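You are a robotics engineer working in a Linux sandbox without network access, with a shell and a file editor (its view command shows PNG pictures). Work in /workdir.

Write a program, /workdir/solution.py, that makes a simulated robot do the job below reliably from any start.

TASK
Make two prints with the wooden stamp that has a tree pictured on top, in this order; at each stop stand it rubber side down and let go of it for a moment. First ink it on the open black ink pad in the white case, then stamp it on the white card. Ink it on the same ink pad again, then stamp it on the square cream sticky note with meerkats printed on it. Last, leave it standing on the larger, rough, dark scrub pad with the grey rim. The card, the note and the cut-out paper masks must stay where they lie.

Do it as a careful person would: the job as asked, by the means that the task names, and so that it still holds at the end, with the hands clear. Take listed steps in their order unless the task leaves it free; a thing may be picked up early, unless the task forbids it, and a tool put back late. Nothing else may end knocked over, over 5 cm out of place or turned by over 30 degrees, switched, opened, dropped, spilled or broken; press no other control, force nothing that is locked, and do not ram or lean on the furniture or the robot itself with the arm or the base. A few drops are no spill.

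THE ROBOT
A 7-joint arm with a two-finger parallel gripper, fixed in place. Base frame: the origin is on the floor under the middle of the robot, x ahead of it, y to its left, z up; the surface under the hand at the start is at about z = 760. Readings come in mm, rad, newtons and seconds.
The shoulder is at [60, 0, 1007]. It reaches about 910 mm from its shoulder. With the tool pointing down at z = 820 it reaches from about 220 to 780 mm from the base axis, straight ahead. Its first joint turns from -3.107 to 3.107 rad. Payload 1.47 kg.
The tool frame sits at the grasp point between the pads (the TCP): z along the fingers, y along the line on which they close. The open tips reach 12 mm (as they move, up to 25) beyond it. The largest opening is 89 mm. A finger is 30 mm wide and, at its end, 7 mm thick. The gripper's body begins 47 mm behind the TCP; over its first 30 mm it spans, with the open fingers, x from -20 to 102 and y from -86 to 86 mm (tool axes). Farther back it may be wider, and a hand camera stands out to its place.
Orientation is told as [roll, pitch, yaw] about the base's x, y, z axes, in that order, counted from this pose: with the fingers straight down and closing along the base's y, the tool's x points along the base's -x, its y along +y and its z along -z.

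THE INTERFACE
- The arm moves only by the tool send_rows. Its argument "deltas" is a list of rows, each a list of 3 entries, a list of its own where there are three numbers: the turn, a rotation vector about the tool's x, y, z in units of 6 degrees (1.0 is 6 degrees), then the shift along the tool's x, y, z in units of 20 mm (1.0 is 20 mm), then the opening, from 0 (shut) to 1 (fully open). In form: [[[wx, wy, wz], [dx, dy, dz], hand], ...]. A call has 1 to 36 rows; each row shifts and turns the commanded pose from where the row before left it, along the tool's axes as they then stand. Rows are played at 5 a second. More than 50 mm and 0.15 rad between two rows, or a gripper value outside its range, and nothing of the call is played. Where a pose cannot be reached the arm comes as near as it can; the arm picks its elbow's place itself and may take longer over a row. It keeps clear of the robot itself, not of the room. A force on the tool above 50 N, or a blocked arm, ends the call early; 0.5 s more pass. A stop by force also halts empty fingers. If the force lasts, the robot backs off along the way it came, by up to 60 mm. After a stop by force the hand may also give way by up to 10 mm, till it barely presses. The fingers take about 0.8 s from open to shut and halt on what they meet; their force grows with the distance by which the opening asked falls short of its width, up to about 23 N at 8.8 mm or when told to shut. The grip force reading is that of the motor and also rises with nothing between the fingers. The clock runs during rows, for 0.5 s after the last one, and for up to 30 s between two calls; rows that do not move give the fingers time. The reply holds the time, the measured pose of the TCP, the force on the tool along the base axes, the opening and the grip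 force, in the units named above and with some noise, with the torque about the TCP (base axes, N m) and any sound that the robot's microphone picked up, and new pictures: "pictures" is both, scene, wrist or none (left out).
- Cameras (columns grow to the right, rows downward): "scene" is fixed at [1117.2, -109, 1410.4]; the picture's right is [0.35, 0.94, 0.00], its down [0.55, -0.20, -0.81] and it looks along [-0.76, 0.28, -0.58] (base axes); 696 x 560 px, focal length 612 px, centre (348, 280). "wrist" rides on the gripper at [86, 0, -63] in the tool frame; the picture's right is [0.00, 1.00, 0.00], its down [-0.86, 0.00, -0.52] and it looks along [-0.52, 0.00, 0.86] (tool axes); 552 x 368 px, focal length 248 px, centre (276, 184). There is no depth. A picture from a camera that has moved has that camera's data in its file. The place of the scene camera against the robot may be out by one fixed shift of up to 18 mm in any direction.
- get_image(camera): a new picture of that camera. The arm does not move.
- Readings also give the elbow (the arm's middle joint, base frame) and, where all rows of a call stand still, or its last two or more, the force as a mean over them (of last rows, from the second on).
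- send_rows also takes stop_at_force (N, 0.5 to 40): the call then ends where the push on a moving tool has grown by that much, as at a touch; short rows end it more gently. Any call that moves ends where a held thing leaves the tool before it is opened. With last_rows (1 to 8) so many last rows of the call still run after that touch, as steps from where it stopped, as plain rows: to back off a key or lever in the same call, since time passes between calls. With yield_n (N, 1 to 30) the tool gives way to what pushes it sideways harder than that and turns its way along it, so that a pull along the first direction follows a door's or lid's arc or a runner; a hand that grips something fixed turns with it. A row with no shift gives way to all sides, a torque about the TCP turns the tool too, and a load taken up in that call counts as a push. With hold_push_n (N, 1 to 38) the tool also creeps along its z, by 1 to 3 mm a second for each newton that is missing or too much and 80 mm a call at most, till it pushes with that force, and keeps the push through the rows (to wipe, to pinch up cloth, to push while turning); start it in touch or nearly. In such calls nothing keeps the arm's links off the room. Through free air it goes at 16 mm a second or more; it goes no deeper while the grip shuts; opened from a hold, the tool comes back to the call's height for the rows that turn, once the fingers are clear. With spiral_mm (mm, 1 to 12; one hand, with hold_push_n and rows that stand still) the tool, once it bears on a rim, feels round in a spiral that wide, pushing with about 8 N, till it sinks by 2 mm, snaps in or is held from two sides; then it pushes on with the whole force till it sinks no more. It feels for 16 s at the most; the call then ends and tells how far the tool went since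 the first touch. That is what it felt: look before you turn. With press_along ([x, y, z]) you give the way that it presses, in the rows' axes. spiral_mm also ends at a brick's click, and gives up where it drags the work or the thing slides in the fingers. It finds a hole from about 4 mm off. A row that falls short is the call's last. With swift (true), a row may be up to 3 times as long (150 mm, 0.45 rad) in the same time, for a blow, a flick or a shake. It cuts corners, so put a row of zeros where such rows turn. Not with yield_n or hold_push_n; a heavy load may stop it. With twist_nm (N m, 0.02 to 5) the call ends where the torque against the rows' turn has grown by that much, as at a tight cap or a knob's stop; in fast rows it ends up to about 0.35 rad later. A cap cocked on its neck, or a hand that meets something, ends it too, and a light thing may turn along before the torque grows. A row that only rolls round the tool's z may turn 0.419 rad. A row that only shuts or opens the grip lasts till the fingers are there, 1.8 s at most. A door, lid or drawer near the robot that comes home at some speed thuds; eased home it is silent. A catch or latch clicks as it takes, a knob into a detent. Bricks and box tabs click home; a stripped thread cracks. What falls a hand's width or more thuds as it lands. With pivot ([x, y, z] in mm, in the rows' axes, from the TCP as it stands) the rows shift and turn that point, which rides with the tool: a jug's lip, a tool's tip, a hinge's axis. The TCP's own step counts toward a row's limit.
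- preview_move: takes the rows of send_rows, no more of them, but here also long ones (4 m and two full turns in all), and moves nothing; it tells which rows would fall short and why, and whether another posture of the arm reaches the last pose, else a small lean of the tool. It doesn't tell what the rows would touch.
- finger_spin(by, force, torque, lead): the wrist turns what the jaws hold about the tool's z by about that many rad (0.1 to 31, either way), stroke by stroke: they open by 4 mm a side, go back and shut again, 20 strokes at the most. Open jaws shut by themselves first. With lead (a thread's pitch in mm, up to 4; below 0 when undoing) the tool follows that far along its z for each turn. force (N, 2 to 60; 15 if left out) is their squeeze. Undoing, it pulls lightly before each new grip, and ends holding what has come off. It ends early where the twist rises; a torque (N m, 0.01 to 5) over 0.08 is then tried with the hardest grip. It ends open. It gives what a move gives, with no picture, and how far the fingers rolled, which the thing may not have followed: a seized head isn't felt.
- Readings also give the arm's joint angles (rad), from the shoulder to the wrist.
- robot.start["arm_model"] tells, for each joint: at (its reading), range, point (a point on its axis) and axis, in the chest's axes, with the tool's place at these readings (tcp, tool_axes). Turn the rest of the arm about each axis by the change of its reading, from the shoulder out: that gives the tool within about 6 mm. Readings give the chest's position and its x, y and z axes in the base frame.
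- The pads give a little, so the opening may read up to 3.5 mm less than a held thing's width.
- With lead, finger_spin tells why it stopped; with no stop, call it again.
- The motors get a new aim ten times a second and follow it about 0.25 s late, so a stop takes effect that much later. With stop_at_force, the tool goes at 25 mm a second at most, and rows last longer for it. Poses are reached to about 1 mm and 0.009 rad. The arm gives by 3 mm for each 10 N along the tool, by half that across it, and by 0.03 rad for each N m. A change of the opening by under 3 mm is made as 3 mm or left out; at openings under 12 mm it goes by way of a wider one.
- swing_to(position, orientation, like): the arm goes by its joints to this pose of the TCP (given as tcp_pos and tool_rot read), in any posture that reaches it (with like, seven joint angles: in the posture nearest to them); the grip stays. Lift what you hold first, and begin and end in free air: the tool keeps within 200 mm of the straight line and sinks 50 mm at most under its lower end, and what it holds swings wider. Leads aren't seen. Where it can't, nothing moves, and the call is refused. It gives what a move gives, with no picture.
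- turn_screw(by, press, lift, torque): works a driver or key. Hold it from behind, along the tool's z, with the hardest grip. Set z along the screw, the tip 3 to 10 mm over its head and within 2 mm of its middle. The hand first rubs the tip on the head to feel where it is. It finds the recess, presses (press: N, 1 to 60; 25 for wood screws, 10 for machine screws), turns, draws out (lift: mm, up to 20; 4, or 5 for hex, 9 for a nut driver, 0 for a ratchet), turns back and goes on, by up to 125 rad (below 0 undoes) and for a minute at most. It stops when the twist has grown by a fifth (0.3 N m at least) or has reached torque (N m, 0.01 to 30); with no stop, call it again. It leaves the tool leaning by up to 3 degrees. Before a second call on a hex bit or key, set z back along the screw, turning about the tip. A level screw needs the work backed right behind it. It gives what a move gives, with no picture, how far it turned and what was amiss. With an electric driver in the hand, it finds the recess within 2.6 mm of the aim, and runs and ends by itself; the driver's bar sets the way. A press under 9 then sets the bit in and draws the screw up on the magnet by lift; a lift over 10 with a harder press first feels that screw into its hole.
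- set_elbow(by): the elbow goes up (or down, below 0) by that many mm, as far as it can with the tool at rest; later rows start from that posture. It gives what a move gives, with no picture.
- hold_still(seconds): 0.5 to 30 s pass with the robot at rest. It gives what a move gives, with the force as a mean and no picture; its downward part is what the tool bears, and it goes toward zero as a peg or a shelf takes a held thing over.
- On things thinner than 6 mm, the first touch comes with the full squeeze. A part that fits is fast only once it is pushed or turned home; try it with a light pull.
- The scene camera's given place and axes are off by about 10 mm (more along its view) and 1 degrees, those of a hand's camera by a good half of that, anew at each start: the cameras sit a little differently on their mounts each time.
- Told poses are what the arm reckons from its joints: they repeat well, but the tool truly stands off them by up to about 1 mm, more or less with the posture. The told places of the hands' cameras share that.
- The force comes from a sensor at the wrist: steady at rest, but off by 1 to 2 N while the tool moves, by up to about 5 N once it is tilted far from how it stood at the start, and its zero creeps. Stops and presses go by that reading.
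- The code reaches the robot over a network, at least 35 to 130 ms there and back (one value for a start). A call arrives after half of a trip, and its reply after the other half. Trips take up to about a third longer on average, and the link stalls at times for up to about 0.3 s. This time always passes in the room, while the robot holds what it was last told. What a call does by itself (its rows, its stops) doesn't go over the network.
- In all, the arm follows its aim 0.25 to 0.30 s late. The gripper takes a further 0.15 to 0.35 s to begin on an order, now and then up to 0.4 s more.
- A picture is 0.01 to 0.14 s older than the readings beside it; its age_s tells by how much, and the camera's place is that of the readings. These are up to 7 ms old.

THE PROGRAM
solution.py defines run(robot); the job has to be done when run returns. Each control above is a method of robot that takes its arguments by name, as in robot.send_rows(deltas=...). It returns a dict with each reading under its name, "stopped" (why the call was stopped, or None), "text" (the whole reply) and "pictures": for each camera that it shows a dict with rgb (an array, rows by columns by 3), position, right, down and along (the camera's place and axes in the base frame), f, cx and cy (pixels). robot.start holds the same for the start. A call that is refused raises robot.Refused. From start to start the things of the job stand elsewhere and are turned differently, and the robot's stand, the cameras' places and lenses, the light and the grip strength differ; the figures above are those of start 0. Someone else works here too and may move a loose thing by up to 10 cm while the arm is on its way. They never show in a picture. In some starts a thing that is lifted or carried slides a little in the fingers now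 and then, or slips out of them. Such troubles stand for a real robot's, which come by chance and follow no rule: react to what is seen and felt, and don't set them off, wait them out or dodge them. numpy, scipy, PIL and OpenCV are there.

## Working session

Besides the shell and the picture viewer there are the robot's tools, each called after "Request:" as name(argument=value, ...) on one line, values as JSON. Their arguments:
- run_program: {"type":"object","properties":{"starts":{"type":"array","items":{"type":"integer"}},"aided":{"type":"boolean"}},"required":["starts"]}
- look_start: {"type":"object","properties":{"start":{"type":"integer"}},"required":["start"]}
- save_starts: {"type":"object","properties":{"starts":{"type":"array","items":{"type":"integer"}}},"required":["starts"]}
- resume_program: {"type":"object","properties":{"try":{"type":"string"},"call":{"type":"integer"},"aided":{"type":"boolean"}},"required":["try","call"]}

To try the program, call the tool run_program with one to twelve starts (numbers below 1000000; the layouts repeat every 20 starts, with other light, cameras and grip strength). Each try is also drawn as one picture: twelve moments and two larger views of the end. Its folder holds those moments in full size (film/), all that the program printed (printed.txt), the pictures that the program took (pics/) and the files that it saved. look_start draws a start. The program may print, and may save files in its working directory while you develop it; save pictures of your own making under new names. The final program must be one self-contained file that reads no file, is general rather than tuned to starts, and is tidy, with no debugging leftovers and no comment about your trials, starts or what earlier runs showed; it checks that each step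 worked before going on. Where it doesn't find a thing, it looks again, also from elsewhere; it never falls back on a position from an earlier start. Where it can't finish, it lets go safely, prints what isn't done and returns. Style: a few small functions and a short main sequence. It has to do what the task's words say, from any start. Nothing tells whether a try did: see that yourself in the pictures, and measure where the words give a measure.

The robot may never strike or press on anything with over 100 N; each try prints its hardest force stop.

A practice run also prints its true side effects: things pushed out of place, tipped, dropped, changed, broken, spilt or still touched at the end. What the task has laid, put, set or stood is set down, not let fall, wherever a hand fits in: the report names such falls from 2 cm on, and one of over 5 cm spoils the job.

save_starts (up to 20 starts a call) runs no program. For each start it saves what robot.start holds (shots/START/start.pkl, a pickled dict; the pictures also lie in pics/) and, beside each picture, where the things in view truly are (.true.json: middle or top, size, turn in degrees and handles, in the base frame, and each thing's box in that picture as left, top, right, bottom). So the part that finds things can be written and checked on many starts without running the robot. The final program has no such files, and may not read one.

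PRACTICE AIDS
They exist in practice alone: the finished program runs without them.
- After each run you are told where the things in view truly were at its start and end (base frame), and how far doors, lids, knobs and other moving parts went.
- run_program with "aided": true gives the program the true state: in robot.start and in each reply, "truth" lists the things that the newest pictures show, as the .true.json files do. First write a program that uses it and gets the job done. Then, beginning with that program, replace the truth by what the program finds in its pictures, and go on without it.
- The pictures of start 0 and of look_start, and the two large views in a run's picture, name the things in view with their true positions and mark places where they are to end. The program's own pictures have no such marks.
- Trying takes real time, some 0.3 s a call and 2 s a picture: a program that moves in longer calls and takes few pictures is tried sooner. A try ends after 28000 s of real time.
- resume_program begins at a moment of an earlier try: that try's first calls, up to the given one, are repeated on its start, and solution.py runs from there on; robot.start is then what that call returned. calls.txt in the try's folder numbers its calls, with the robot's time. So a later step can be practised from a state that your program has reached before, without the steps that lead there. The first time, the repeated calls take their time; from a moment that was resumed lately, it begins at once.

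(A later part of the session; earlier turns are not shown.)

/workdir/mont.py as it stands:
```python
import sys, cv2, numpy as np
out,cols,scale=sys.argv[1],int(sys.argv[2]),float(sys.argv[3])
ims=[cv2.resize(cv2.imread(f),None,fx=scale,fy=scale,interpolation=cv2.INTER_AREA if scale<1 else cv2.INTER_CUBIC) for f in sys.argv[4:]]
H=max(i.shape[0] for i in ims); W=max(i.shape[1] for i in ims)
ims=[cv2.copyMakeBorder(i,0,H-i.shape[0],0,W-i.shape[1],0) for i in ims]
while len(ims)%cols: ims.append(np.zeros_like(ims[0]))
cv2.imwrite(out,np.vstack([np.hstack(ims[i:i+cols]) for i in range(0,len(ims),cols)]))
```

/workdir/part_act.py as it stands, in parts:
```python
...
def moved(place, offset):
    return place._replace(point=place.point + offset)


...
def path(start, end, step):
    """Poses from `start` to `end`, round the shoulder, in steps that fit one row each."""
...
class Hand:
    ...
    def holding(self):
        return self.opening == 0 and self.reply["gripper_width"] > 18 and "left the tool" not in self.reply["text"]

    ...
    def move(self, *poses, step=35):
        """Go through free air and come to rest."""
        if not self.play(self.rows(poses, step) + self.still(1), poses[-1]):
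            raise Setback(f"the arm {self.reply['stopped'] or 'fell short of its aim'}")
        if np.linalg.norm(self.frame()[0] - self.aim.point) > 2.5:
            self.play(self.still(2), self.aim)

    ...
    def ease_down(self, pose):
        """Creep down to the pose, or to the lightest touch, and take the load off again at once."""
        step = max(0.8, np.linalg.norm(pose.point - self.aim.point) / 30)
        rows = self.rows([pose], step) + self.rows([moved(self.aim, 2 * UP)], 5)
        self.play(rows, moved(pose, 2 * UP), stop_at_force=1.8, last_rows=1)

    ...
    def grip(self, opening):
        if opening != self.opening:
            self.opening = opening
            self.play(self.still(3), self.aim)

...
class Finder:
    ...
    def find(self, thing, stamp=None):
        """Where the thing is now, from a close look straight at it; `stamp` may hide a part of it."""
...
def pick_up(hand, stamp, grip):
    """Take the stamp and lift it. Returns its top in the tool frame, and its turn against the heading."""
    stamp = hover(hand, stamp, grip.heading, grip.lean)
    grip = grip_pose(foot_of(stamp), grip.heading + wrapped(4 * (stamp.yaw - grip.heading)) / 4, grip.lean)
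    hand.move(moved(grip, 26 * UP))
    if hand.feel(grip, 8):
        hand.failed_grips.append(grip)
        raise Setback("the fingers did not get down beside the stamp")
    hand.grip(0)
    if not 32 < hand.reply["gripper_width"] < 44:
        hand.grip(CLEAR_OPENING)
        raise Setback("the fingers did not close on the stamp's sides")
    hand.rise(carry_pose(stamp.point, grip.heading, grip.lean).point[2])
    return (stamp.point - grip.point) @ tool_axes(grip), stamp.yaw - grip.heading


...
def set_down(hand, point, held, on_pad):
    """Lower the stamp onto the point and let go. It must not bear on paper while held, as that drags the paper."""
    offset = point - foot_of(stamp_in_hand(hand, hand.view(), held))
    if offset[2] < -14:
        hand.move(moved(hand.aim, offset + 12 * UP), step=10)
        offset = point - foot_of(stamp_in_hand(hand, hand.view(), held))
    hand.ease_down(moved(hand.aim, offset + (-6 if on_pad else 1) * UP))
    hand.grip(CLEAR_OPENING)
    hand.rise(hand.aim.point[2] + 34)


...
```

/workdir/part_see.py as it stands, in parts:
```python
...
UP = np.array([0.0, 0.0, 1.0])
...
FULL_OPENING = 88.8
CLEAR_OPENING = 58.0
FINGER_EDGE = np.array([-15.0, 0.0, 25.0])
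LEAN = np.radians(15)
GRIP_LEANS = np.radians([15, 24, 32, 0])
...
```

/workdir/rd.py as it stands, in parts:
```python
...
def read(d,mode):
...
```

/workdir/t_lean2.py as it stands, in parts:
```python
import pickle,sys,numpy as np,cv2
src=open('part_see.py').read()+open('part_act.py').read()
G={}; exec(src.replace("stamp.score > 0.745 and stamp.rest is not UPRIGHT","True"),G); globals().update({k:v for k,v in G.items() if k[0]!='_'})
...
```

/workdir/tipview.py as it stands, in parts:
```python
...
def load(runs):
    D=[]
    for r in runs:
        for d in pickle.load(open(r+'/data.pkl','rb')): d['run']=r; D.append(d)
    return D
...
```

View /workdir/v/end33.png

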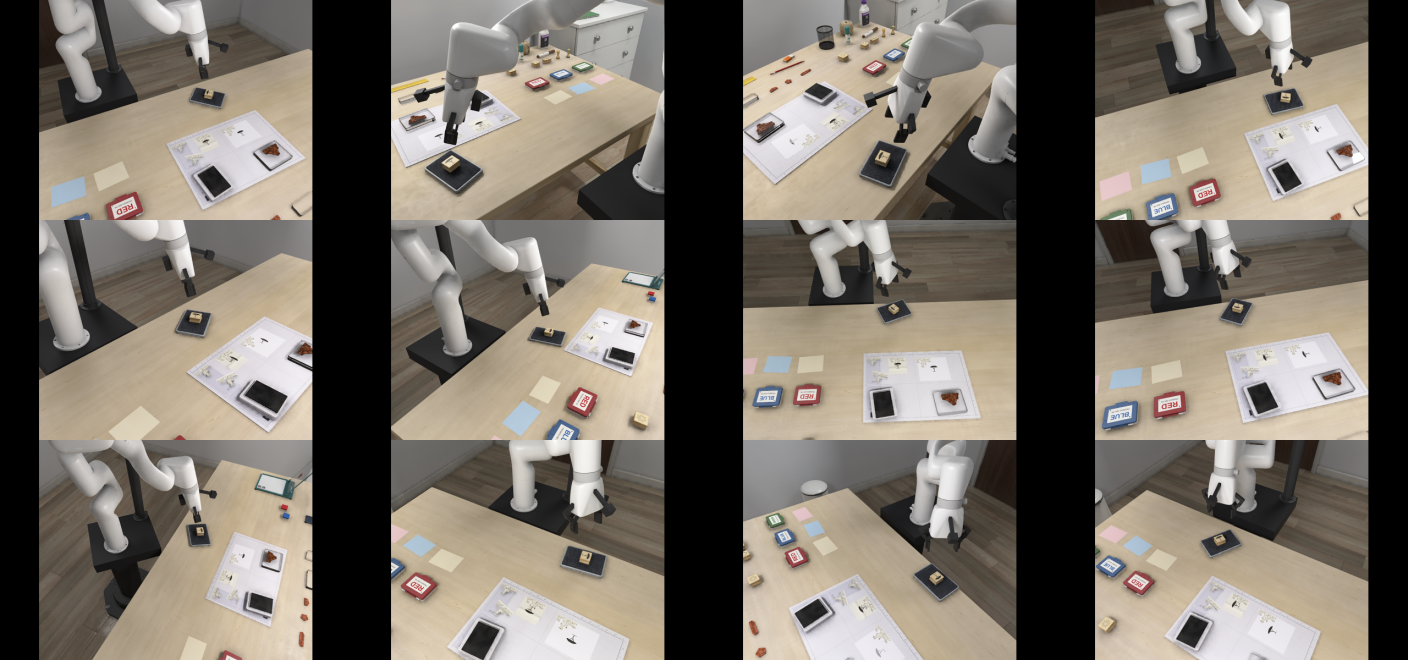

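```bash
cd /workdir && python - <<'E'
import json,glob
for d,ks in (('runs/033_start3004',(70,75,77,83)),('runs/033_start3017',(57,62,64,70))):
    import os
    print(sorted(os.listdir(d+'/pics'))[20:44:2])
    for k in ks:
        f=f'{d}/pics/{k:03d}_wrist.json'
        if os.path.exists(f):
            j=json.load(open(f)); print(k,{a:b for a,b in j.items() if a in('position','along','age_s')})
E
python mont.py v/slip.png 2 1.25 runs/033_start3004/pics/075_wrist.png runs/033_start3004/pics/077_wrist.png runs/033_start3017/pics/062_wrist.png runs/033_start3017/pics/064_wrist.png; ls runs/035_start3004; cat runs/035_start3004/printed.txt | head -50; cat probe.py | tail -30
```

```text
['037_wrist.json', '039_wrist.json', '044_wrist.json', '060_wrist.json', '063_wrist.json', '065_wrist.json', '067_wrist.json', '070_wrist.json', '071_scene.json', '075_wrist.json', '077_wrist.json', '083_wrist.json']
70 {'position': [556.6, -450.4, 928.1], 'along': [-0.2086, 0.1878, -0.9598], 'age_s': 0.11}
75 {'position': [792.8, 133.3, 1081.1], 'along': [-0.2737, -0.0433, -0.9609], 'age_s': 0.12}
77 {'position': [581.6, 433.9, 995.1], 'along': [-0.2154, -0.1747, -0.9607], 'age_s': 0.119}
83 {'position': [757.9, 198.8, 934.3], 'along': [-0.283, -0.0337, -0.9585], 'age_s': 0.113}
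['038_wrist.json', '043_wrist.json', '059_wrist.json', '061_wrist.json', '067_wrist.json', '076_wrist.json', '079_wrist.json', '086_wrist.json', '088_wrist.json', '092_wrist.json', '108_wrist.json', '111_wrist.json']
calls.txt
film
film.png
pics
printed.txt
solution.py
time: 111.6 | tcp_pos: [553.2, 409.0, 808.8] | tool_rot: [-0.003, 0.265, 3.124] | ft_force: [-0.2, 0.2, -0.1] | ft_torque: [-0.02, -0.01, -0.01] | gripper_width: 35.7 | gripper_force: 27.5 | joint angles: [0.696, 0.635, 0.044, 1.684, -0.335, 0.651, 0.995] | elbow: [224.1, 140.0, 1211.9] | joints allow a turn about the tool's z of: [2.793, -4.363] | chest position: [-0.1, -0.1, 1007.2] | chest axes: [[1.0, 0.0, 0.0], [0.0, 1.0, 0.0], [0.0,
[('wooden tree stamp', [557.0, 409.0, 790.0], 1, -1.0), ('white stamped card', [559.0, 405.0, 763.0], None, None)]
112.8 [553.2, 409.1, 808.7] 35.7 [-0.2, 0.1, -0.1] None
[('wooden tree stamp', [557.0, 409.0, 790.0], 1, -1.0), ('white stamped card', [559.0, 405.0, 763.0], None, None)]
113.9 [553.2, 409.0, 808.7] 35.7 [-0.1, 0.2, 0.0] None
def show(r):
    print(r['text'][:420].replace('\n',' | '))
def run(robot):
    show(robot.start)
    for _ in range(2):
        r=robot.get_image(camera='wrist')
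        print([(t['name'],t['centre'],t.get('tilt'),t.get('yaw')) for t in r['truth'] if t['name'] in('wooden tree stamp','white stamped card')])
        r=robot.send_rows(deltas=[[[0,0,0],[0,0,0],0]]*2); print(r['time'],r['tcp_pos'],r['gripper_width'],r['ft_force'],r['stopped'])[ WARN:0@0.047] global loadsave.cpp:275 findDecoder imread_('runs/033_start3017/pics/062_wrist.png'): can't open/read file: check file path/integrity
Traceback (most recent call last):
  File "/workdir/mont.py", line 3, in <module>
    ims=[cv2.resize(cv2.imread(f),None,fx=scale,fy=scale,interpolation=cv2.INTER_AREA if scale<1 else cv2.INTER_CUBIC) for f in sys.argv[4:]]
         ~~~~~~~~~~^^^^^^^^^^^^^^^^^^^^^^^^^^^^^^^^^^^^^^^^^^^^^^^^^^^^^^^^^^^^^^^^^^^^^^^^^^^^^^^^^^^^^^^^^^^^^^^^^^^
cv2.error: OpenCV(4.12.0) /io/opencv/modules/imgproc/src/resize.cpp:4208: error: (-215:Assertion failed) !ssize.empty() in function 'resize'
```

```bash
cd /workdir && python - <<'E'
import json,glob,os
for d,rng in (('runs/033_start3004',(60,90)),('runs/033_start3017',(48,75))):
    calls=[l.split() for l in open(d+'/calls.txt') if 'get_image' in l]
    pics=sorted(p for p in glob.glob(d+'/pics/*.json') if '000_' not in p)
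    print(d,len(calls),len(pics))
    for c,p in zip(calls,pics):
        if rng[0]<=int(c[0])<=rng[1]:
            j=json.load(open(p)); print(c,os.path.basename(p),j['position'],j['along'])
E
```

```text
runs/033_start3004 55 55
['61', '92.5', 's', 'get_image'] 075_wrist.json [792.8, 133.3, 1081.1] [-0.2737, -0.0433, -0.9609]
['63', '96.2', 's', 'get_image'] 077_wrist.json [581.6, 433.9, 995.1] [-0.2154, -0.1747, -0.9607]
['68', '100.9', 's', 'get_image'] 083_wrist.json [757.9, 198.8, 934.3] [-0.283, -0.0337, -0.9585]
['75', '110.0', 's', 'get_image'] 092_wrist.json [618.1, 406.7, 916.9] [-0.2772, 0.0086, -0.9608]
['78', '113.3', 's', 'get_image'] 095_wrist.json [621.4, 405.9, 900.4] [-0.2764, 0.0161, -0.9609]
['83', '122.2', 's', 'get_image'] 101_wrist.json [581.5, 431.0, 1016.9] [-0.2188, -0.1746, -0.96]
['85', '124.0', 's', 'get_image'] 104_wrist.json [585.0, 430.6, 995.1] [-0.219, -0.1744, -0.96]
['89', '127.5', 's', 'get_image'] 108_wrist.json [621.7, 448.0, 912.8] [-0.2204, -0.1685, -0.9608]
runs/033_start3017 49 49
['48', '73.2', 's', 'get_image'] 059_wrist.json [302.6, -733.9, 1043.4] [-0.0847, 0.2645, -0.9606]
['50', '76.3', 's', 'get_image'] 061_wrist.json [533.4, -605.4, 997.5] [-0.1701, 0.2232, -0.9599]
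['55', '80.8', 's', 'get_image'] 067_wrist.json [300.0, -761.7, 939.9] [-0.0369, 0.2793, -0.9595]
['62', '89.9', 's', 'get_image'] 076_wrist.json [507.7, -621.7, 919.7] [0.0018, 0.2796, -0.9601]
['65', '93.3', 's', 'get_image'] 079_wrist.json [507.0, -624.2, 904.8] [0.0075, 0.2719, -0.9623]
['70', '102.1', 's', 'get_image'] 086_wrist.json [532.4, -582.9, 1020.4] [-0.1725, 0.213, -0.9617]
['72', '103.8', 's', 'get_image'] 088_wrist.json [530.8, -587.6, 998.4] [-0.1725, 0.2132, -0.9616]
```

```bash
cd /workdir && python mont.py v/slip.png 2 1.25 runs/033_start3004/pics/092_wrist.png runs/033_start3004/pics/095_wrist.png runs/033_start3017/pics/076_wrist.png runs/033_start3017/pics/079_wrist.png
```

```text
(no output)
```

View /workdir/v/slip.png

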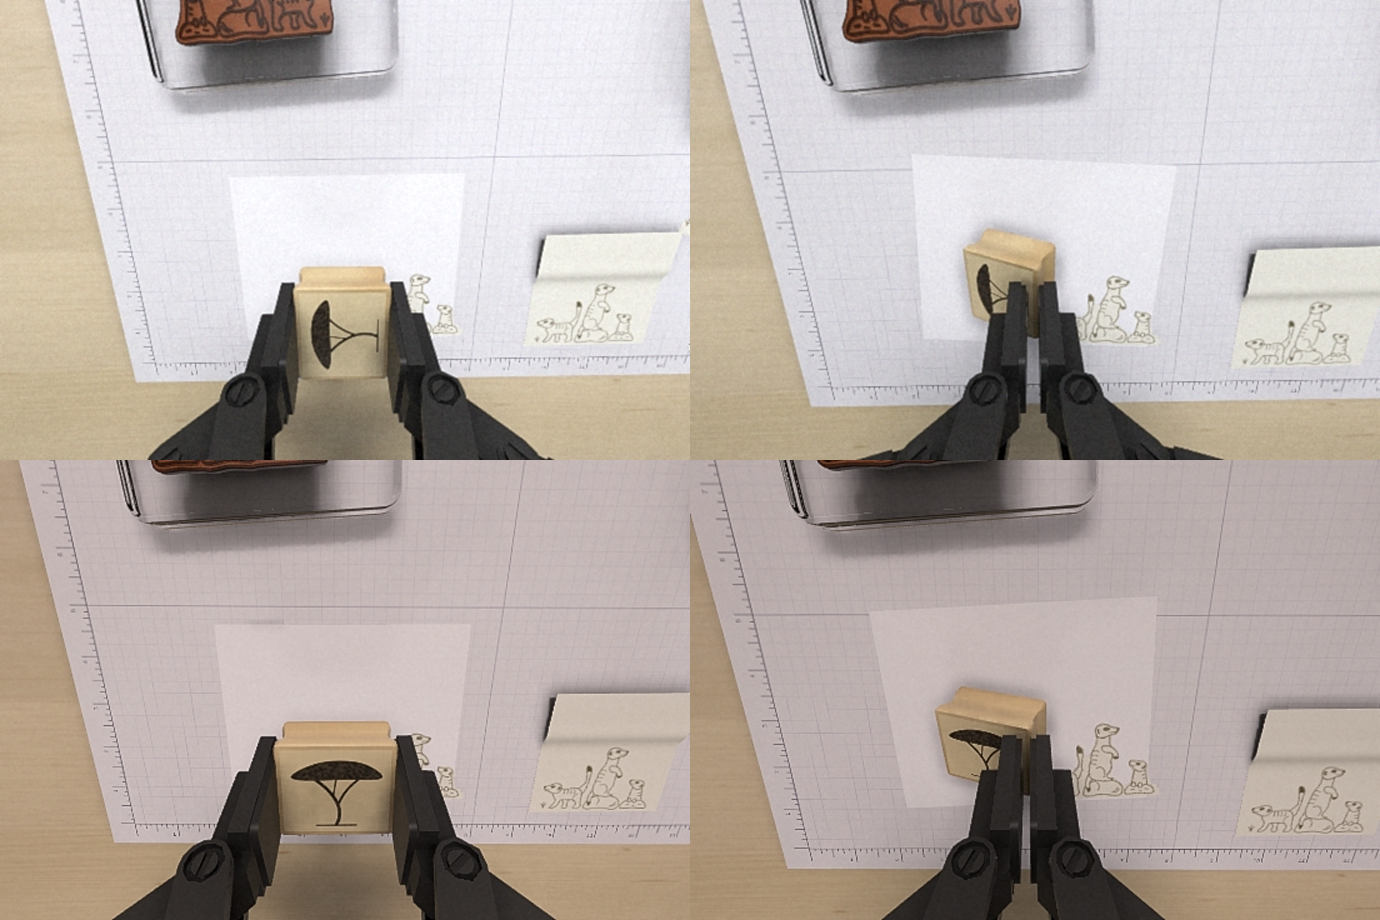

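```bash
cd /workdir && python - <<'E'
import pickle,glob
n=0
for f in sorted(glob.glob('runs/*/log.pkl')):
    try: L=pickle.load(open(f,'rb'))
    except Exception as e: print(f,e); continue
    for i,e in enumerate(L):
        if e[0]=='call' and 'left the tool' in e[4].get('text',''):
            o=e[4]; k=e[3]
            t=o['text']; j=t.find('left the tool')
            nxt=[x for x in L[i+1:i+3] if x[0]=='aim']
            print(f,e[1],e[2],len(k.get('deltas',[])),{a:b for a,b in k.items() if a!='deltas'},'stopped=',o['stopped'],'|',t[max(0,j-90):j+120].replace('\n',' / '),'|',o['tcp_pos'],o['gripper_width'],o['ft_force'], nxt and (nxt[0][1][0].round(1),nxt[0][2][0].round(1)))
            n+=1
print(n)
E
```

```text
runs/003_start0/log.pkl 17 send_rows 23 {} stopped= stopped in row 20: the held thing left the tool; the commanded pose is now the measured one | es: [[1.0, 0.0, 0.0], [0.0, 1.0, 0.0], [0.0, 0.0, 1.0]] / stopped in row 20: the held thing left the tool; the commanded pose is now the measured one | [624.6, 227.3, 835.6] 16.0 [-0.5, -0.3, 0.1] (array([624.6, 227.3, 835.6]), array([624.6, 227.3, 835.6]))
runs/004_start0/log.pkl 158 send_rows 7 {} stopped= stopped in row 5: the held thing left the tool; the commanded pose is now the measured one | xes: [[1.0, 0.0, 0.0], [0.0, 1.0, 0.0], [0.0, 0.0, 1.0]] / stopped in row 5: the held thing left the tool; the commanded pose is now the measured one | [279.9, 549.4, 829.6] 16.8 [0.1, -0.2, 0.4] (array([279.9, 549.4, 829.6]), array([279.9, 549.4, 829.6]))
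runs/010_start15/log.pkl 183 send_rows 4 {} stopped= stopped in row 4: the held thing left the tool; the commanded pose is now the measured one | xes: [[1.0, 0.0, 0.0], [0.0, 1.0, 0.0], [0.0, 0.0, 1.0]] / stopped in row 4: the held thing left the tool; the commanded pose is now the measured one | [160.8, 426.0, 835.3] 18.4 [1.1, 0.8, -0.3] (array([160.8, 426. , 835.3]), array([160.8, 426. , 835.3]))
runs/017_start42/log.pkl 157 send_rows 9 {} stopped= stopped in row 5: the held thing left the tool; the commanded pose is now the measured one | xes: [[1.0, 0.0, 0.0], [0.0, 1.0, 0.0], [0.0, 0.0, 1.0]] / stopped in row 5: the held thing left the tool; the commanded pose is now the measured one | [646.1, 285.7, 835.9] 0.0 [0.1, -0.1, -0.2] (array([646.1, 285.7, 835.9]), array([646.1, 285.7, 835.9]))
runs/021_start21/log.pkl 206 send_rows 22 {} stopped= stopped in row 11: the held thing left the tool; the commanded pose is now the measured one | .0, -0.0001, 0.0], [0.0001, 1.0, 0.0], [0.0, 0.0, 1.0]] / stopped in row 11: the held thing left the tool; the commanded pose is now the measured one | [571.9, 428.3, 843.1] 0.0 [0.4, 0.2, -0.1] (array([571.9, 428.3, 843.1]), array([571.9, 428.3, 843.1]))
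runs/021_start21/log.pkl 431 send_rows 22 {} stopped= stopped in row 1: the held thing left the tool; the commanded pose is now the measured one | xes: [[1.0, 0.0, 0.0], [0.0, 1.0, 0.0], [0.0, 0.0, 1.0]] / stopped in row 1: the held thing left the tool; the commanded pose is now the measured one | [384.0, 501.2, 847.5] 0.0 [0.4, -0.2, -0.1] (array([384. , 501.2, 847.5]), array([384. , 501.2, 847.5]))
runs/021_start21/log.pkl 466 send_rows 4 {} stopped= stopped in row 4: the held thing left the tool; the commanded pose is now the measured one | xes: [[1.0, 0.0, 0.0], [0.0, 1.0, 0.0], [0.0, 0.0, 1.0]] / stopped in row 4: the held thing left the tool; the commanded pose is now the measured one | [690.9, 279.9, 835.2] 26.6 [-0.1, -0.4, 0.7] (array([690.9, 279.9, 835.2]), array([690.9, 279.9, 835.2]))
runs/021_start21/log.pkl 579 send_rows 25 {} stopped= stopped in row 24: the held thing left the tool; the commanded pose is now the measured one | es: [[1.0, 0.0, 0.0], [0.0, 1.0, 0.0], [0.0, 0.0, 1.0]] / stopped in row 24: the held thing left the tool; the commanded pose is now the measured one | [375.6, 498.0, 846.8] 0.0 [0.6, 0.0, -0.2] (array([375.6, 498. , 846.8]), array([375.6, 498. , 846.8]))
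runs/021_start27/log.pkl 462 send_rows 13 {} stopped= stopped in row 13: the held thing left the tool; the commanded pose is now the measured one | .0, 0.0, -0.0001], [0.0, 1.0, 0.0], [0.0001, 0.0, 1.0]] / stopped in row 13: the held thing left the tool; the commanded pose is now the measured one | [271.7, 337.5, 834.5] 0.0 [-0.7, 0.5, 0.8] (array([271.7, 337.5, 834.5]), array([271.7, 337.5, 834.5]))
runs/021_start33/log.pkl 230 send_rows 21 {} stopped= stopped in row 12: the held thing left the tool; the commanded pose is now the measured one | .0, 0.0, 0.0], [0.0, 1.0, -0.0001], [0.0, 0.0001, 1.0]] / stopped in row 12: the held thing left the tool; the commanded pose is now the measured one | [566.9, 283.2, 844.3] 0.0 [0.4, 0.3, -0.3] (array([566.9, 283.2, 844.3]), array([566.9, 283.2, 844.3]))
runs/021_start33/log.pkl 291 send_rows 12 {} stopped= stopped in row 9: the held thing left the tool; the commanded pose is now the measured one | 0.0001], [0.0002, 1.0, -0.0001], [-0.0001, 0.0001, 1.0]] / stopped in row 9: the held thing left the tool; the commanded pose is now the measured one | [644.5, 411.5, 835.1] 28.4 [-0.6, 0.2, 0.0] (array([644.5, 411.5, 835.1]), array([644.5, 411.5, 835.1]))
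runs/021_start33/log.pkl 396 send_rows 4 {} stopped= stopped in row 4: the held thing left the tool; the commanded pose is now the measured one | xes: [[1.0, 0.0, 0.0], [0.0, 1.0, 0.0], [0.0, 0.0, 1.0]] / stopped in row 4: the held thing left the tool; the commanded pose is now the measured one | [608.7, 456.9, 835.9] 0.0 [0.3, 0.0, -0.1] (array([608.7, 456.9, 835.9]), array([608.7, 456.9, 835.9]))
runs/021_start33/log.pkl 414 send_rows 11 {} stopped= stopped in row 7: the held thing left the tool; the commanded pose is now the measured one | xes: [[1.0, 0.0, 0.0], [0.0, 1.0, 0.0], [0.0, 0.0, 1.0]] / stopped in row 7: the held thing left the tool; the commanded pose is now the measured one | [667.6, 322.1, 834.8] 20.4 [0.5, 0.1, -0.4] (array([667.6, 322.1, 834.8]), array([667.6, 322.1, 834.8]))
runs/022_start42/log.pkl 172 send_rows 36 {} stopped= stopped in row 4: the held thing left the tool; the commanded pose is now the measured one | .0002, 0.0], [0.0002, 1.0, -0.0001], [0.0, 0.0001, 1.0]] / stopped in row 4: the held thing left the tool; the commanded pose is now the measured one | [721.0, 134.3, 848.5] 0.0 [0.7, 0.3, -0.3] (array([721. , 134.3, 848.5]), array([721. , 134.3, 848.5]))
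runs/022_start42/log.pkl 227 send_rows 12 {} stopped= stopped in row 11: the held thing left the tool; the commanded pose is now the measured one | es: [[1.0, 0.0, 0.0], [0.0, 1.0, 0.0], [0.0, 0.0, 1.0]] / stopped in row 11: the held thing left the tool; the commanded pose is now the measured one | [618.6, 440.8, 833.5] 0.0 [0.1, -0.1, 0.0] (array([618.6, 440.8, 833.5]), array([618.6, 440.8, 833.5]))
runs/022_start42/log.pkl 513 send_rows 20 {} stopped= stopped in row 7: the held thing left the tool; the commanded pose is now the measured one | 1.0, -0.0001, 0.0], [0.0001, 1.0, 0.0], [0.0, 0.0, 1.0]] / stopped in row 7: the held thing left the tool; the commanded pose is now the measured one | [559.3, 421.8, 844.6] 0.0 [0.1, -0.6, -0.1] (array([559.3, 421.8, 844.6]), array([559.3, 421.8, 844.6]))
runs/022_start49/log.pkl 103 send_rows 20 {} stopped= stopped in row 5: the held thing left the tool; the commanded pose is now the measured one | xes: [[1.0, 0.0, 0.0], [0.0, 1.0, 0.0], [0.0, 0.0, 1.0]] / stopped in row 5: the held thing left the tool; the commanded pose is now the measured one | [405.8, 325.8, 846.7] 5.3 [-0.4, 0.0, -0.3] (array([405.8, 325.8, 846.7]), array([405.8, 325.8, 846.7]))
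runs/022_start49/log.pkl 255 send_rows 4 {} stopped= stopped in row 4: the held thing left the tool; the commanded pose is now the measured one | xes: [[1.0, 0.0, 0.0], [0.0, 1.0, 0.0], [0.0, 0.0, 1.0]] / stopped in row 4: the held thing left the tool; the commanded pose is now the measured one | [321.3, 317.2, 847.0] 29.5 [-0.4, -0.2, -0.3] (array([321.3, 317.2, 847. ]), array([321.3, 317.2, 847. ]))
runs/024_start49/log.pkl 32 send_rows 26 {} stopped= stopped in row 14: the held thing left the tool; the commanded pose is now the measured one | .0, -0.0001, 0.0], [0.0001, 1.0, 0.0], [0.0, 0.0, 1.0]] / stopped in row 14: the held thing left the tool; the commanded pose is now the measured one | [697.9, 233.0, 844.7] 0.0 [-0.4, 0.7, 0.4] (array([697.9, 233. , 844.7]), array([697.9, 233. , 844.7]))
runs/025_start1000/log.pkl 195 send_rows 19 {} stopped= stopped in row 11: the held thing left the tool; the commanded pose is now the measured one | es: [[1.0, 0.0, 0.0], [0.0, 1.0, 0.0], [0.0, 0.0, 1.0]] / stopped in row 11: the held thing left the tool; the commanded pose is now the measured one | [385.2, 457.0, 835.4] 15.6 [-0.1, 0.3, 0.6] (array([385.2, 457. , 835.4]), array([385.2, 457. , 835.4]))
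runs/025_start1007/log.pkl 194 send_rows 14 {} stopped= stopped in row 7: the held thing left the tool; the commanded pose is now the measured one | xes: [[1.0, 0.0, 0.0], [0.0, 1.0, 0.0], [0.0, 0.0, 1.0]] / stopped in row 7: the held thing left the tool; the commanded pose is now the measured one | [390.9, 344.6, 834.3] 0.0 [0.0, 0.3, 0.4] (array([390.9, 344.6, 834.3]), array([390.9, 344.6, 834.3]))
runs/026_start1000/log.pkl 41 send_rows 26 {} stopped= stopped in row 14: the held thing left the tool; the commanded pose is now the measured one | es: [[1.0, 0.0, 0.0], [0.0, 1.0, 0.0], [0.0, 0.0, 1.0]] / stopped in row 14: the held thing left the tool; the commanded pose is now the measured one | [373.3, 505.1, 844.1] 0.0 [0.0, 0.2, 0.4] (array([373.3, 505.1, 844.1]), array([373.3, 505.1, 844.1]))
runs/026_start1000/log.pkl 61 send_rows 9 {} stopped= stopped in row 9: the held thing left the tool; the commanded pose is now the measured one | xes: [[1.0, 0.0, 0.0], [0.0, 1.0, 0.0], [0.0, 0.0, 1.0]] / stopped in row 9: the held thing left the tool; the commanded pose is now the measured one | [275.1, 495.0, 835.0] 0.0 [0.4, -0.2, 0.3] (array([275.1, 495. , 835. ]), array([275.1, 495. , 835. ]))
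runs/027_start1019/log.pkl 64 send_rows 12 {} stopped= stopped in row 12: the held thing left the tool; the commanded pose is now the measured one | es: [[1.0, 0.0, 0.0], [0.0, 1.0, 0.0], [0.0, 0.0, 1.0]] / stopped in row 12: the held thing left the tool; the commanded pose is now the measured one | [605.4, 406.7, 835.4] 0.0 [-0.8, 0.7, 0.2] (array([605.4, 406.7, 835.4]), array([605.4, 406.7, 835.4]))
runs/030_start62/log.pkl 30 send_rows 17 {} stopped= stopped in row 12: the held thing left the tool; the commanded pose is now the measured one | es: [[1.0, 0.0, 0.0], [0.0, 1.0, 0.0], [0.0, 0.0, 1.0]] / stopped in row 12: the held thing left the tool; the commanded pose is now the measured one | [583.9, 254.1, 834.5] 8.1 [0.2, 0.6, -0.1] (array([583.9, 254.1, 834.5]), array([583.9, 254.1, 834.5]))
runs/030_start62/log.pkl 218 send_rows 18 {} stopped= stopped in row 9: the held thing left the tool; the commanded pose is now the measured one | xes: [[1.0, 0.0, 0.0], [0.0, 1.0, 0.0], [0.0, 0.0, 1.0]] / stopped in row 9: the held thing left the tool; the commanded pose is now the measured one | [564.9, 359.8, 843.1] 0.0 [0.5, -0.2, -0.5] (array([564.9, 359.8, 843.1]), array([564.9, 359.8, 843.1]))
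runs/030_start62/log.pkl 254 send_rows 4 {} stopped= stopped in row 4: the held thing left the tool; the commanded pose is now the measured one | xes: [[1.0, 0.0, 0.0], [0.0, 1.0, 0.0], [0.0, 0.0, 1.0]] / stopped in row 4: the held thing left the tool; the commanded pose is now the measured one | [430.8, 488.3, 847.6] 0.0 [0.7, 0.0, -0.1] (array([430.8, 488.3, 847.6]), array([430.8, 488.3, 847.6]))
runs/030_start62/log.pkl 373 send_rows 11 {} stopped= stopped in row 7: the held thing left the tool; the commanded pose is now the measured one | 1.0, -0.0001, 0.0], [0.0001, 1.0, 0.0], [0.0, 0.0, 1.0]] / stopped in row 7: the held thing left the tool; the commanded pose is now the measured one | [672.9, 306.8, 835.3] 0.0 [0.6, -0.9, 0.1] (array([672.9, 306.8, 835.3]), array([672.9, 306.8, 835.3]))
28
```

```bash
cd /workdir && python - <<'E'
s=open('part_see.py').read()
s=s.replace("CLEAR_OPENING = 58.0\n","CLEAR_OPENING = 58.0\nHOLD_OPENING = 25.0  # Gives the full grip, yet the fingers move little if the stamp slips out.\n")
open('part_see.py','w').write(s)
s=open('part_act.py').read()
def rep(a,b):
    global s
    assert s.count(a)==1,(a,s.count(a)); s=s.replace(a,b)
rep('''        return self.opening == 0 and self.reply["gripper_width"] > 18 and "left the tool" not in self.reply["text"]''',
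'''        return self.reply["gripper_width"] > max(self.opening + 5, 18) and "left the tool" not in self.reply["text"]''')
rep("self.aim.point) / 30)","self.aim.point) / 20)")
rep('''    hand.grip(0)
    if not 32 <''','''    hand.grip(HOLD_OPENING)
    if not 32 <''')
rep("        hand.move(moved(hand.aim, offset + 12 * UP), step=10)\n","        hand.ease_down(moved(hand.aim, offset + 10 * UP))\n")
open('part_act.py','w').write(s)
E
cat part_see.py part_act.py part_dev.py > solution.py && python -m py_compile solution.py && echo ok
```

```text
ok
```

Request:
run_program(starts=[3004,3017,3011,3005])

```text
start 3004: the program ran to its end; ended at 343 s after 247 calls; force stops 0; side effects: none; picture: runs/036_start3004/film.png
truly, at the start (base frame, mm): wooden tree stamp middle [319.0, 142.0, 772.0], turned -4.0 degrees; black ink pad middle [693.0, 188.0, 777.0], turned -84.0 degrees; white stamped card middle [559.0, 405.0, 763.0], its own corners [[508.0, 469.0, 763.0], [508.0, 342.0, 763.0], [610.0, 342.0, 763.0], [610.0, 469.0, 763.0]], 100% lying open; stamped sticky note middle [538.0, 257.0, 765.0], its own corners [[500.0, 295.0, 763.0], [501.0, 219.0, 763.0], [576.0, 219.0, 768.0], [575.0, 295.0, 768.0]], 100% lying open; stamp scrub pad middle [283.0, 284.0, 767.0], turned -74.0 degrees; flat meerkat mask middle [524.0, 369.0, 764.0], its own corners [[510.0, 403.0, 764.0], [510.0, 335.0, 763.0], [549.0, 357.0, 764.0], [551.0, 368.0, 764.0]], 100% lying open; curled spare mask middle [510.0, 155.0, 764.0], its own corners [[495.0, 189.0, 763.0], [496.0, 121.0, 763.0], [534.0, 143.0, 767.0], [537.0, 154.0, 767.0]], 100% lying open; curled spare mask middle [581.0, 181.0, 764.0], its own corners [[574.0, 218.0, 764.0], [558.0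, 153.0, 764.0], [603.0, 164.0, 766.0], [608.0, 174.0, 766.0]], 100% lying open; grid paper pad middle [617.0, 329.0, 761.0], turned -90.0 degrees; meerkat stamp middle [692.0, 444.0, 783.0], turned -87.0 degrees
truly, at the end (base frame, mm): wooden tree stamp middle [286.0, 287.0, 787.0], turned 16.0 degrees; black ink pad middle [693.0, 188.0, 777.0], turned -84.0 degrees; white stamped card middle [559.0, 406.0, 763.0], its own corners [[508.0, 468.0, 763.0], [509.0, 341.0, 763.0], [611.0, 343.0, 763.0], [609.0, 470.0, 763.0]], 100% lying open; stamped sticky note middle [538.0, 257.0, 763.0], its own corners [[500.0, 295.0, 763.0], [501.0, 219.0, 763.0], [576.0, 219.0, 763.0], [576.0, 295.0, 763.0]], 100% lying open; stamp scrub pad middle [283.0, 284.0, 767.0], turned -74.0 degrees; curled spare mask middle [510.0, 155.0, 764.0], its own corners [[495.0, 189.0, 763.0], [497.0, 121.0, 763.0], [535.0, 143.0, 767.0], [537.0, 154.0, 767.0]], 100% lying open; flat meerkat mask middle [524.0, 369.0, 764.0], its own corners [[510.0, 402.0, 764.0], [511.0, 335.0, 763.0], [549.0, 357.0, 764.0], [552.0, 368.0, 764.0]], 100% lying open; curled spare mask middle [581.0, 181.0, 764.0], its own corners [[574.0, 218.0, 764.0], [559.0, 153.0, 764.0], [603.0, 164.0, 766.0], [608.0, 174.0, 766.0]], 100% lying open; grid paper pad middle [617.0, 329.0, 761.0], turned -90.0 degrees
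truly, parts that move: lid of the red ink pad turns from 0 (shut) to 170 (open) degrees: -0 at the start, -0 to -0 on the way, -0 at the end; lid of the blue ink pad turns from 0 (shut) to 170 (open) degrees: -0 at the start, -0 to -0 on the way, -0 at the end; lid of the green ink pad turns from 0 (shut) to 170 (open) degrees: -0 at the start, -0 to -0 on the way, -0 at the end
Both prints are made, and the stamp stands on the scrub pad.

start 3017: the program ran to its end; ended at 308 s after 214 calls; force stops 0; side effects: none; picture: runs/036_start3017/film.png
truly, at the start (base frame, mm): wooden tree stamp middle [95.0, -308.0, 772.0], turned -168.0 degrees; black ink pad middle [288.0, -693.0, 777.0], turned -174.0 degrees; white stamped card middle [505.0, -559.0, 763.0], its own corners [[569.0, -508.0, 763.0], [442.0, -508.0, 763.0], [442.0, -610.0, 763.0], [569.0, -610.0, 763.0]], 100% lying open; stamped sticky note middle [357.0, -538.0, 765.0], its own corners [[395.0, -500.0, 763.0], [319.0, -501.0, 763.0], [319.0, -576.0, 768.0], [395.0, -575.0, 768.0]], 100% lying open; stamp scrub pad middle [416.0, -246.0, 767.0], turned 2.0 degrees; flat meerkat mask middle [469.0, -524.0, 764.0], its own corners [[503.0, -510.0, 764.0], [435.0, -510.0, 763.0], [457.0, -549.0, 764.0], [468.0, -551.0, 764.0]], 100% lying open; curled spare mask middle [255.0, -510.0, 764.0], its own corners [[288.0, -495.0, 763.0], [221.0, -496.0, 763.0], [243.0, -534.0, 767.0], [254.0, -537.0, 767.0]], 100% lying open; curled spare mask middle [281.0, -581.0, 764.0], its own corners [[318.0, -574.0, 764.0], [253.0, -559.0, 764.0], [264.0, -603.0, 766.0], [274.0, -608.0, 766.0]], 100% lying open; grid paper pad middle [429.0, -617.0, 761.0], turned 180.0 degrees
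truly, at the end (base frame, mm): wooden tree stamp middle [419.0, -248.0, 787.0], turned -88.0 degrees; black ink pad middle [288.0, -692.0, 777.0], turned -174.0 degrees; white stamped card middle [505.0, -559.0, 763.0], its own corners [[568.0, -508.0, 763.0], [441.0, -509.0, 763.0], [442.0, -611.0, 763.0], [569.0, -610.0, 763.0]], 100% lying open; stamped sticky note middle [357.0, -538.0, 763.0], its own corners [[395.0, -500.0, 763.0], [319.0, -501.0, 763.0], [319.0, -576.0, 763.0], [395.0, -576.0, 763.0]], 100% lying open; stamp scrub pad middle [416.0, -246.0, 767.0], turned 2.0 degrees; flat meerkat mask middle [468.0, -524.0, 764.0], its own corners [[502.0, -510.0, 764.0], [435.0, -510.0, 763.0], [457.0, -549.0, 764.0], [468.0, -552.0, 764.0]], 100% lying open; curled spare mask middle [255.0, -510.0, 764.0], its own corners [[289.0, -495.0, 763.0], [221.0, -497.0, 763.0], [243.0, -535.0, 767.0], [254.0, -537.0, 767.0]], 100% lying open; curled spare mask middle [281.0, -581.0, 764.0], its own corners [[318.0, -574.0, 764.0], [253.0, -559.0, 764.0], [264.0, -603.0, 766.0], [274.0, -608.0, 766.0]], 100% lying open; grid paper pad middle [429.0, -617.0, 761.0], turned 180.0 degrees
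truly, parts that move: lid of the red ink pad turns from 0 (shut) to 170 (open) degrees: -0 at the start, -0 to -0 on the way, -0 at the end; lid of the blue ink pad turns from 0 (shut) to 170 (open) degrees: -0 at the start, -0 to -0 on the way, -0 at the end
Both prints are made, and the stamp stands on the scrub pad.

start 3011: the program ran to its end; ended at 292 s after 212 calls; force stops 0; side effects: none; picture: runs/036_start3011/film.png
truly, at the start (base frame, mm): wooden tree stamp middle [376.0, 105.0, 772.0], turned 69.0 degrees; black ink pad middle [693.0, 238.0, 777.0], turned -84.0 degrees; white stamped card middle [559.0, 455.0, 763.0], its own corners [[508.0, 519.0, 763.0], [508.0, 392.0, 763.0], [610.0, 392.0, 763.0], [610.0, 519.0, 763.0]], 100% lying open; stamped sticky note middle [538.0, 307.0, 765.0], its own corners [[500.0, 345.0, 763.0], [501.0, 269.0, 763.0], [576.0, 269.0, 768.0], [575.0, 345.0, 768.0]], 100% lying open; stamp scrub pad middle [250.0, 316.0, 767.0], turned 111.0 degrees; flat meerkat mask middle [524.0, 419.0, 764.0], its own corners [[510.0, 453.0, 764.0], [510.0, 385.0, 763.0], [549.0, 407.0, 764.0], [551.0, 418.0, 764.0]], 100% lying open
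truly, at the end (base frame, mm): wooden tree stamp middle [253.0, 317.0, 787.0], turned 111.0 degrees; black ink pad middle [694.0, 239.0, 777.0], turned -84.0 degrees; white stamped card middle [560.0, 455.0, 763.0], its own corners [[509.0, 518.0, 763.0], [509.0, 391.0, 763.0], [610.0, 391.0, 763.0], [610.0, 518.0, 763.0]], 100% lying open; stamped sticky note middle [538.0, 307.0, 763.0], its own corners [[500.0, 345.0, 763.0], [501.0, 269.0, 763.0], [576.0, 269.0, 763.0], [576.0, 345.0, 763.0]], 100% lying open; stamp scrub pad middle [250.0, 316.0, 767.0], turned 111.0 degrees; curled spare mask middle [510.0, 205.0, 764.0], its own corners [[495.0, 239.0, 763.0], [496.0, 171.0, 763.0], [534.0, 193.0, 767.0], [537.0, 204.0, 767.0]], 100% lying open; flat meerkat mask middle [524.0, 418.0, 764.0], its own corners [[510.0, 452.0, 764.0], [510.0, 385.0, 763.0], [549.0, 406.0, 764.0], [551.0, 417.0, 764.0]], 100% lying open; curled spare mask middle [581.0, 231.0, 764.0], its own corners [[574.0, 268.0, 764.0], [559.0, 203.0, 764.0], [603.0, 214.0, 766.0], [608.0, 224.0, 766.0]], 100% lying open; grid paper pad middle [617.0, 379.0, 761.0], turned -90.0 degrees
truly, parts that move: lid of the red ink pad turns from 0 (shut) to 170 (open) degrees: -0 at the start, -0 to -0 on the way, -0 at the end; lid of the blue ink pad turns from 0 (shut) to 170 (open) degrees: -0 at the start, -0 to -0 on the way, -0 at the end
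Both prints are made, and the stamp stands on the scrub pad.

start 3005: the program ran to its end; ended at 346 s after 232 calls; force stops 0; side effects: none; picture: runs/036_start3005/film.png
truly, at the start (base frame, mm): wooden tree stamp middle [340.0, -138.0, 772.0], turned 145.0 degrees; black ink pad middle [743.0, 188.0, 777.0], turned -84.0 degrees; white stamped card middle [609.0, 405.0, 763.0], its own corners [[558.0, 469.0, 763.0], [558.0, 342.0, 763.0], [660.0, 342.0, 763.0], [660.0, 469.0, 763.0]], 100% lying open; stamped sticky note middle [588.0, 257.0, 765.0], its own corners [[550.0, 295.0, 763.0], [551.0, 219.0, 763.0], [626.0, 219.0, 768.0], [625.0, 295.0, 768.0]], 100% lying open; stamp scrub pad middle [438.0, 334.0, 767.0], turned 85.0 degrees; curled spare mask middle [560.0, 155.0, 764.0], its own corners [[545.0, 189.0, 763.0], [546.0, 121.0, 763.0], [584.0, 143.0, 767.0], [587.0, 154.0, 767.0]], 100% lying open; flat meerkat mask middle [574.0, 369.0, 764.0], its own corners [[560.0, 403.0, 764.0], [560.0, 335.0, 763.0], [599.0, 357.0, 764.0], [601.0, 368.0, 764.0]], 100% lying open; curled spare mask middle [631.0, 181.0, 764.0], its own corners [[624.0, 218.0, 764.0], [608.0, 153.0, 764.0], [653.0, 164.0, 766.0], [658.0, 174.0, 766.0]], 100% lying open
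truly, at the end (base frame, mm): wooden tree stamp middle [439.0, 334.0, 787.0], turned -95.0 degrees; black ink pad middle [744.0, 190.0, 777.0], turned -84.0 degrees; white stamped card middle [609.0, 406.0, 763.0], its own corners [[558.0, 469.0, 763.0], [559.0, 342.0, 763.0], [660.0, 343.0, 763.0], [660.0, 470.0, 763.0]], 100% lying open; stamped sticky note middle [588.0, 257.0, 763.0], its own corners [[550.0, 295.0, 763.0], [551.0, 219.0, 763.0], [626.0, 219.0, 763.0], [626.0, 295.0, 763.0]], 100% lying open; stamp scrub pad middle [438.0, 334.0, 767.0], turned 85.0 degrees; flat meerkat mask middle [574.0, 369.0, 764.0], its own corners [[560.0, 403.0, 764.0], [560.0, 335.0, 763.0], [599.0, 357.0, 764.0], [601.0, 368.0, 764.0]], 100% lying open; curled spare mask middle [560.0, 155.0, 764.0], its own corners [[545.0, 189.0, 763.0], [547.0, 121.0, 763.0], [585.0, 143.0, 767.0], [587.0, 154.0, 767.0]], 100% lying open; curled spare mask middle [631.0, 181.0, 764.0], its own corners [[624.0, 218.0, 764.0], [609.0, 153.0, 764.0], [653.0, 164.0, 766.0], [658.0, 174.0, 766.0]], 100% lying open; grid paper pad middle [667.0, 329.0, 761.0], turned -90.0 degrees; meerkat stamp middle [742.0, 445.0, 783.0], turned -87.0 degrees; ink pad lid middle [744.0, 189.0, 767.0], turned -84.0 degrees; large acrylic block middle [749.0, 439.0, 771.0], turned -86.0 degrees
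truly, parts that move: lid of the red ink pad turns from 0 (shut) to 170 (open) degrees: -0 at the start, -0 to -0 on the way, -0 at the end; lid of the blue ink pad turns from 0 (shut) to 170 (open) degrees: -0 at the start, -0 to -0 on the way, -0 at the end; lid of the green ink pad turns from 0 (shut) to 170 (open) degrees: -0 at the start, -0 to -0 on the way, -0 at the end
On the way to the ink pad: the arm stopped in row 7: the held thing left the tool; the commanded pose is now the measured one.
Both prints are made, and the stamp stands on the scrub pad.
```

```bash
cd /workdir && cat > an_desc.py <<'E'
import pickle,glob,sys,re
import numpy as np
for f in sorted(sum((glob.glob(f'runs/{a}*/log.pkl') for a in sys.argv[1:]),[])):
    L=pickle.load(open(f,'rb')); print(f)
    prev=None
    for i,e in enumerate(L):
        if e[0]=='call':
            k,o=e[3],e[4]
            if k.get('last_rows'):
                m=re.search(r'a touch in row \d+',o['text'])
                print('  ',e[1],'rows',len(k['deltas']),'z %.1f->%.1f'%(prev['tcp_pos'][2],o['tcp_pos'][2]),'w',o['gripper_width'],'gf',o['gripper_force'],'F',o['ft_force'],m and m.group(0),o['stopped'],'t %.1f'%(o['time']-prev['time']))
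            if 'tcp_pos' in o: prev=o
        if e[0]=='fn' and e[1] in('stands_on',) and not e[3]=='True' and not e[3]=='np.True_':
            a,b=e[2][0],e[2][1]; d=np.linalg.norm((a[0]-b[0])[:2])
            if d<60: print('   NOT ON',a[0].round(),b[0].round(),round(d,1))
E
python an_desc.py 036; python - <<'E'
import pickle,glob
for f in sorted(glob.glob('/workdir/runs/027*/log.pkl'))[:10]:
    L=pickle.load(open(f,'rb'))
    print(f,[e[4]['gripper_force'] for e in L if e[0]=='call' and e[3].get('last_rows')])
E
```

```text
runs/036_start3004/log.pkl
   24 rows 7 z 834.5->831.6 w 35.7 gf 26.7 F [0.0, -0.1, -0.2] None None t 2.3
   26 rows 22 z 831.6->820.6 w 35.7 gf 26.9 F [0.0, 0.2, 0.0] a touch in row 18 None t 5.3
   95 rows 22 z 838.6->810.5 w 35.7 gf 26.5 F [-0.5, 0.0, -0.6] None None t 5.4
   97 rows 16 z 810.5->801.1 w 35.7 gf 27.0 F [-0.2, 0.0, -0.3] None None t 4.2
   142 rows 15 z 834.4->828.7 w 35.7 gf 27.0 F [-0.1, 0.3, -0.4] a touch in row 13 None t 4.2
   188 rows 22 z 835.7->808.5 w 35.7 gf 26.5 F [-0.4, 0.3, -0.2] None None t 5.4
   190 rows 14 z 808.5->800.9 w 35.7 gf 26.4 F [-0.1, 0.0, -0.4] None None t 3.7
   231 rows 18 z 835.8->824.2 w 35.7 gf 27.1 F [-0.2, 0.1, -0.4] None None t 4.5
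   233 rows 22 z 824.2->812.8 w 35.7 gf 27.3 F [0.0, 0.1, -0.2] a touch in row 19 None t 5.4
runs/036_start3005/log.pkl
   40 rows 22 z 833.6->821.3 w 35.7 gf 24.6 F [-0.3, -0.3, -1.0] a touch in row 18 None t 5.5
   80 rows 22 z 834.0->808.1 w 35.7 gf 24.7 F [-0.2, -0.3, -0.7] None None t 5.5
   82 rows 15 z 808.1->799.4 w 35.7 gf 25.4 F [-0.1, -0.9, -0.9] None None t 4.1
   124 rows 10 z 836.6->831.4 w 35.7 gf 24.4 F [0.1, -0.3, -1.2] None None t 3.0
   126 rows 22 z 831.4->820.8 w 35.7 gf 24.4 F [-0.1, 0.1, -0.4] a touch in row 18 None t 5.4
   172 rows 22 z 835.3->808.5 w 35.7 gf 25.1 F [0.0, -0.2, -0.5] None None t 5.4
   174 rows 15 z 808.5->800.5 w 35.7 gf 24.7 F [-0.3, 0.1, -0.3] None None t 4.0
   216 rows 22 z 835.0->819.6 w 35.7 gf 25.1 F [-0.2, 0.2, -0.3] None None t 5.5
   218 rows 22 z 819.6->808.3 w 35.7 gf 25.2 F [0.1, 0.0, -0.3] a touch in row 18 None t 5.7
runs/036_start3011/log.pkl
   21 rows 10 z 835.2->833.5 w 40.3 gf 27.5 F [0.1, 0.1, 0.3] None None t 2.9
   61 rows 22 z 834.5->808.4 w 40.3 gf 27.8 F [-0.5, 0.1, 0.1] None None t 5.2
   63 rows 16 z 808.4->800.1 w 40.3 gf 27.8 F [-0.4, -0.2, -0.1] None None t 4.2
   104 rows 9 z 835.9->832.1 w 40.3 gf 28.1 F [-0.5, 0.2, 0.0] None None t 2.7
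   106 rows 22 z 832.1->820.1 w 40.3 gf 28.0 F [-0.7, -0.4, 0.1] a touch in row 18 None t 5.2
   152 rows 22 z 835.1->808.1 w 40.3 gf 27.9 F [-0.7, -0.2, 0.2] None None t 5.2
   154 rows 14 z 808.1->800.9 w 40.3 gf 28.0 F [-0.8, -0.5, -0.1] None None t 3.6
   196 rows 22 z 835.4->817.9 w 40.3 gf 28.6 F [-1.2, -0.2, 0.1] None None t 5.2
   198 rows 22 z 817.9->806.4 w 40.3 gf 28.3 F [-0.9, 0.1, 0.4] a touch in row 19 None t 5.4
runs/036_start3017/log.pkl
   21 rows 20 z 834.8->825.0 w 40.6 gf 27.5 F [-0.2, 0.4, 0.1] a touch in row 17 None t 5.1
   61 rows 22 z 834.1->808.7 w 40.6 gf 27.7 F [-0.1, 0.4, 0.2] None None t 5.3
   63 rows 18 z 808.7->797.9 w 40.6 gf 28.2 F [-0.2, 0.5, 0.1] None None t 4.5
   105 rows 9 z 834.9->829.7 w 40.6 gf 27.7 F [-0.1, 0.2, 0.2] None None t 2.7
   107 rows 22 z 829.7->818.5 w 40.6 gf 28.0 F [-0.1, 0.4, 0.1] a touch in row 19 None t 5.5
   153 rows 22 z 836.1->808.8 w 40.6 gf 28.4 F [-0.5, 0.4, 0.2] None None t 5.3
   155 rows 15 z 808.8->799.6 w 40.6 gf 28.1 F [-0.5, 0.5, 0.1] None None t 3.9
   197 rows 20 z 836.2->823.7 w 40.6 gf 27.9 F [-0.2, 0.4, 0.1] None None t 4.9
   199 rows 22 z 823.7->812.3 w 40.6 gf 27.9 F [-0.4, 0.5, 0.2] a touch in row 19 None t 5.6
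/workdir/runs/027_start1010/log.pkl [27.6, 27.8, 28.0, 27.2, 27.7]
/workdir/runs/027_start1011/log.pkl [21.3, 20.7, 21.1, 20.6, 20.4]
/workdir/runs/027_start1012/log.pkl [24.4, 25.0, 24.9, 24.4, 25.0]
/workdir/runs/027_start1013/log.pkl [19.3, 19.7, 19.9, 19.9, 19.9]
/workdir/runs/027_start1014/log.pkl [27.9, 27.4, 28.2, 27.8, 28.3]
/workdir/runs/027_start1015/log.pkl [27.5, 27.4, 28.0, 27.9, 28.0]
/workdir/runs/027_start1016/log.pkl [19.7, 19.4, 19.6, 19.7, 19.7]
/workdir/runs/027_start1017/log.pkl [27.5, 28.1, 27.9, 28.6, 27.4]
/workdir/runs/027_start1018/log.pkl [27.5, 27.3, 28.1, 28.7, 27.8]
/workdir/runs/027_start1019/log.pkl [27.5, 27.9, 27.7, 27.4]
```

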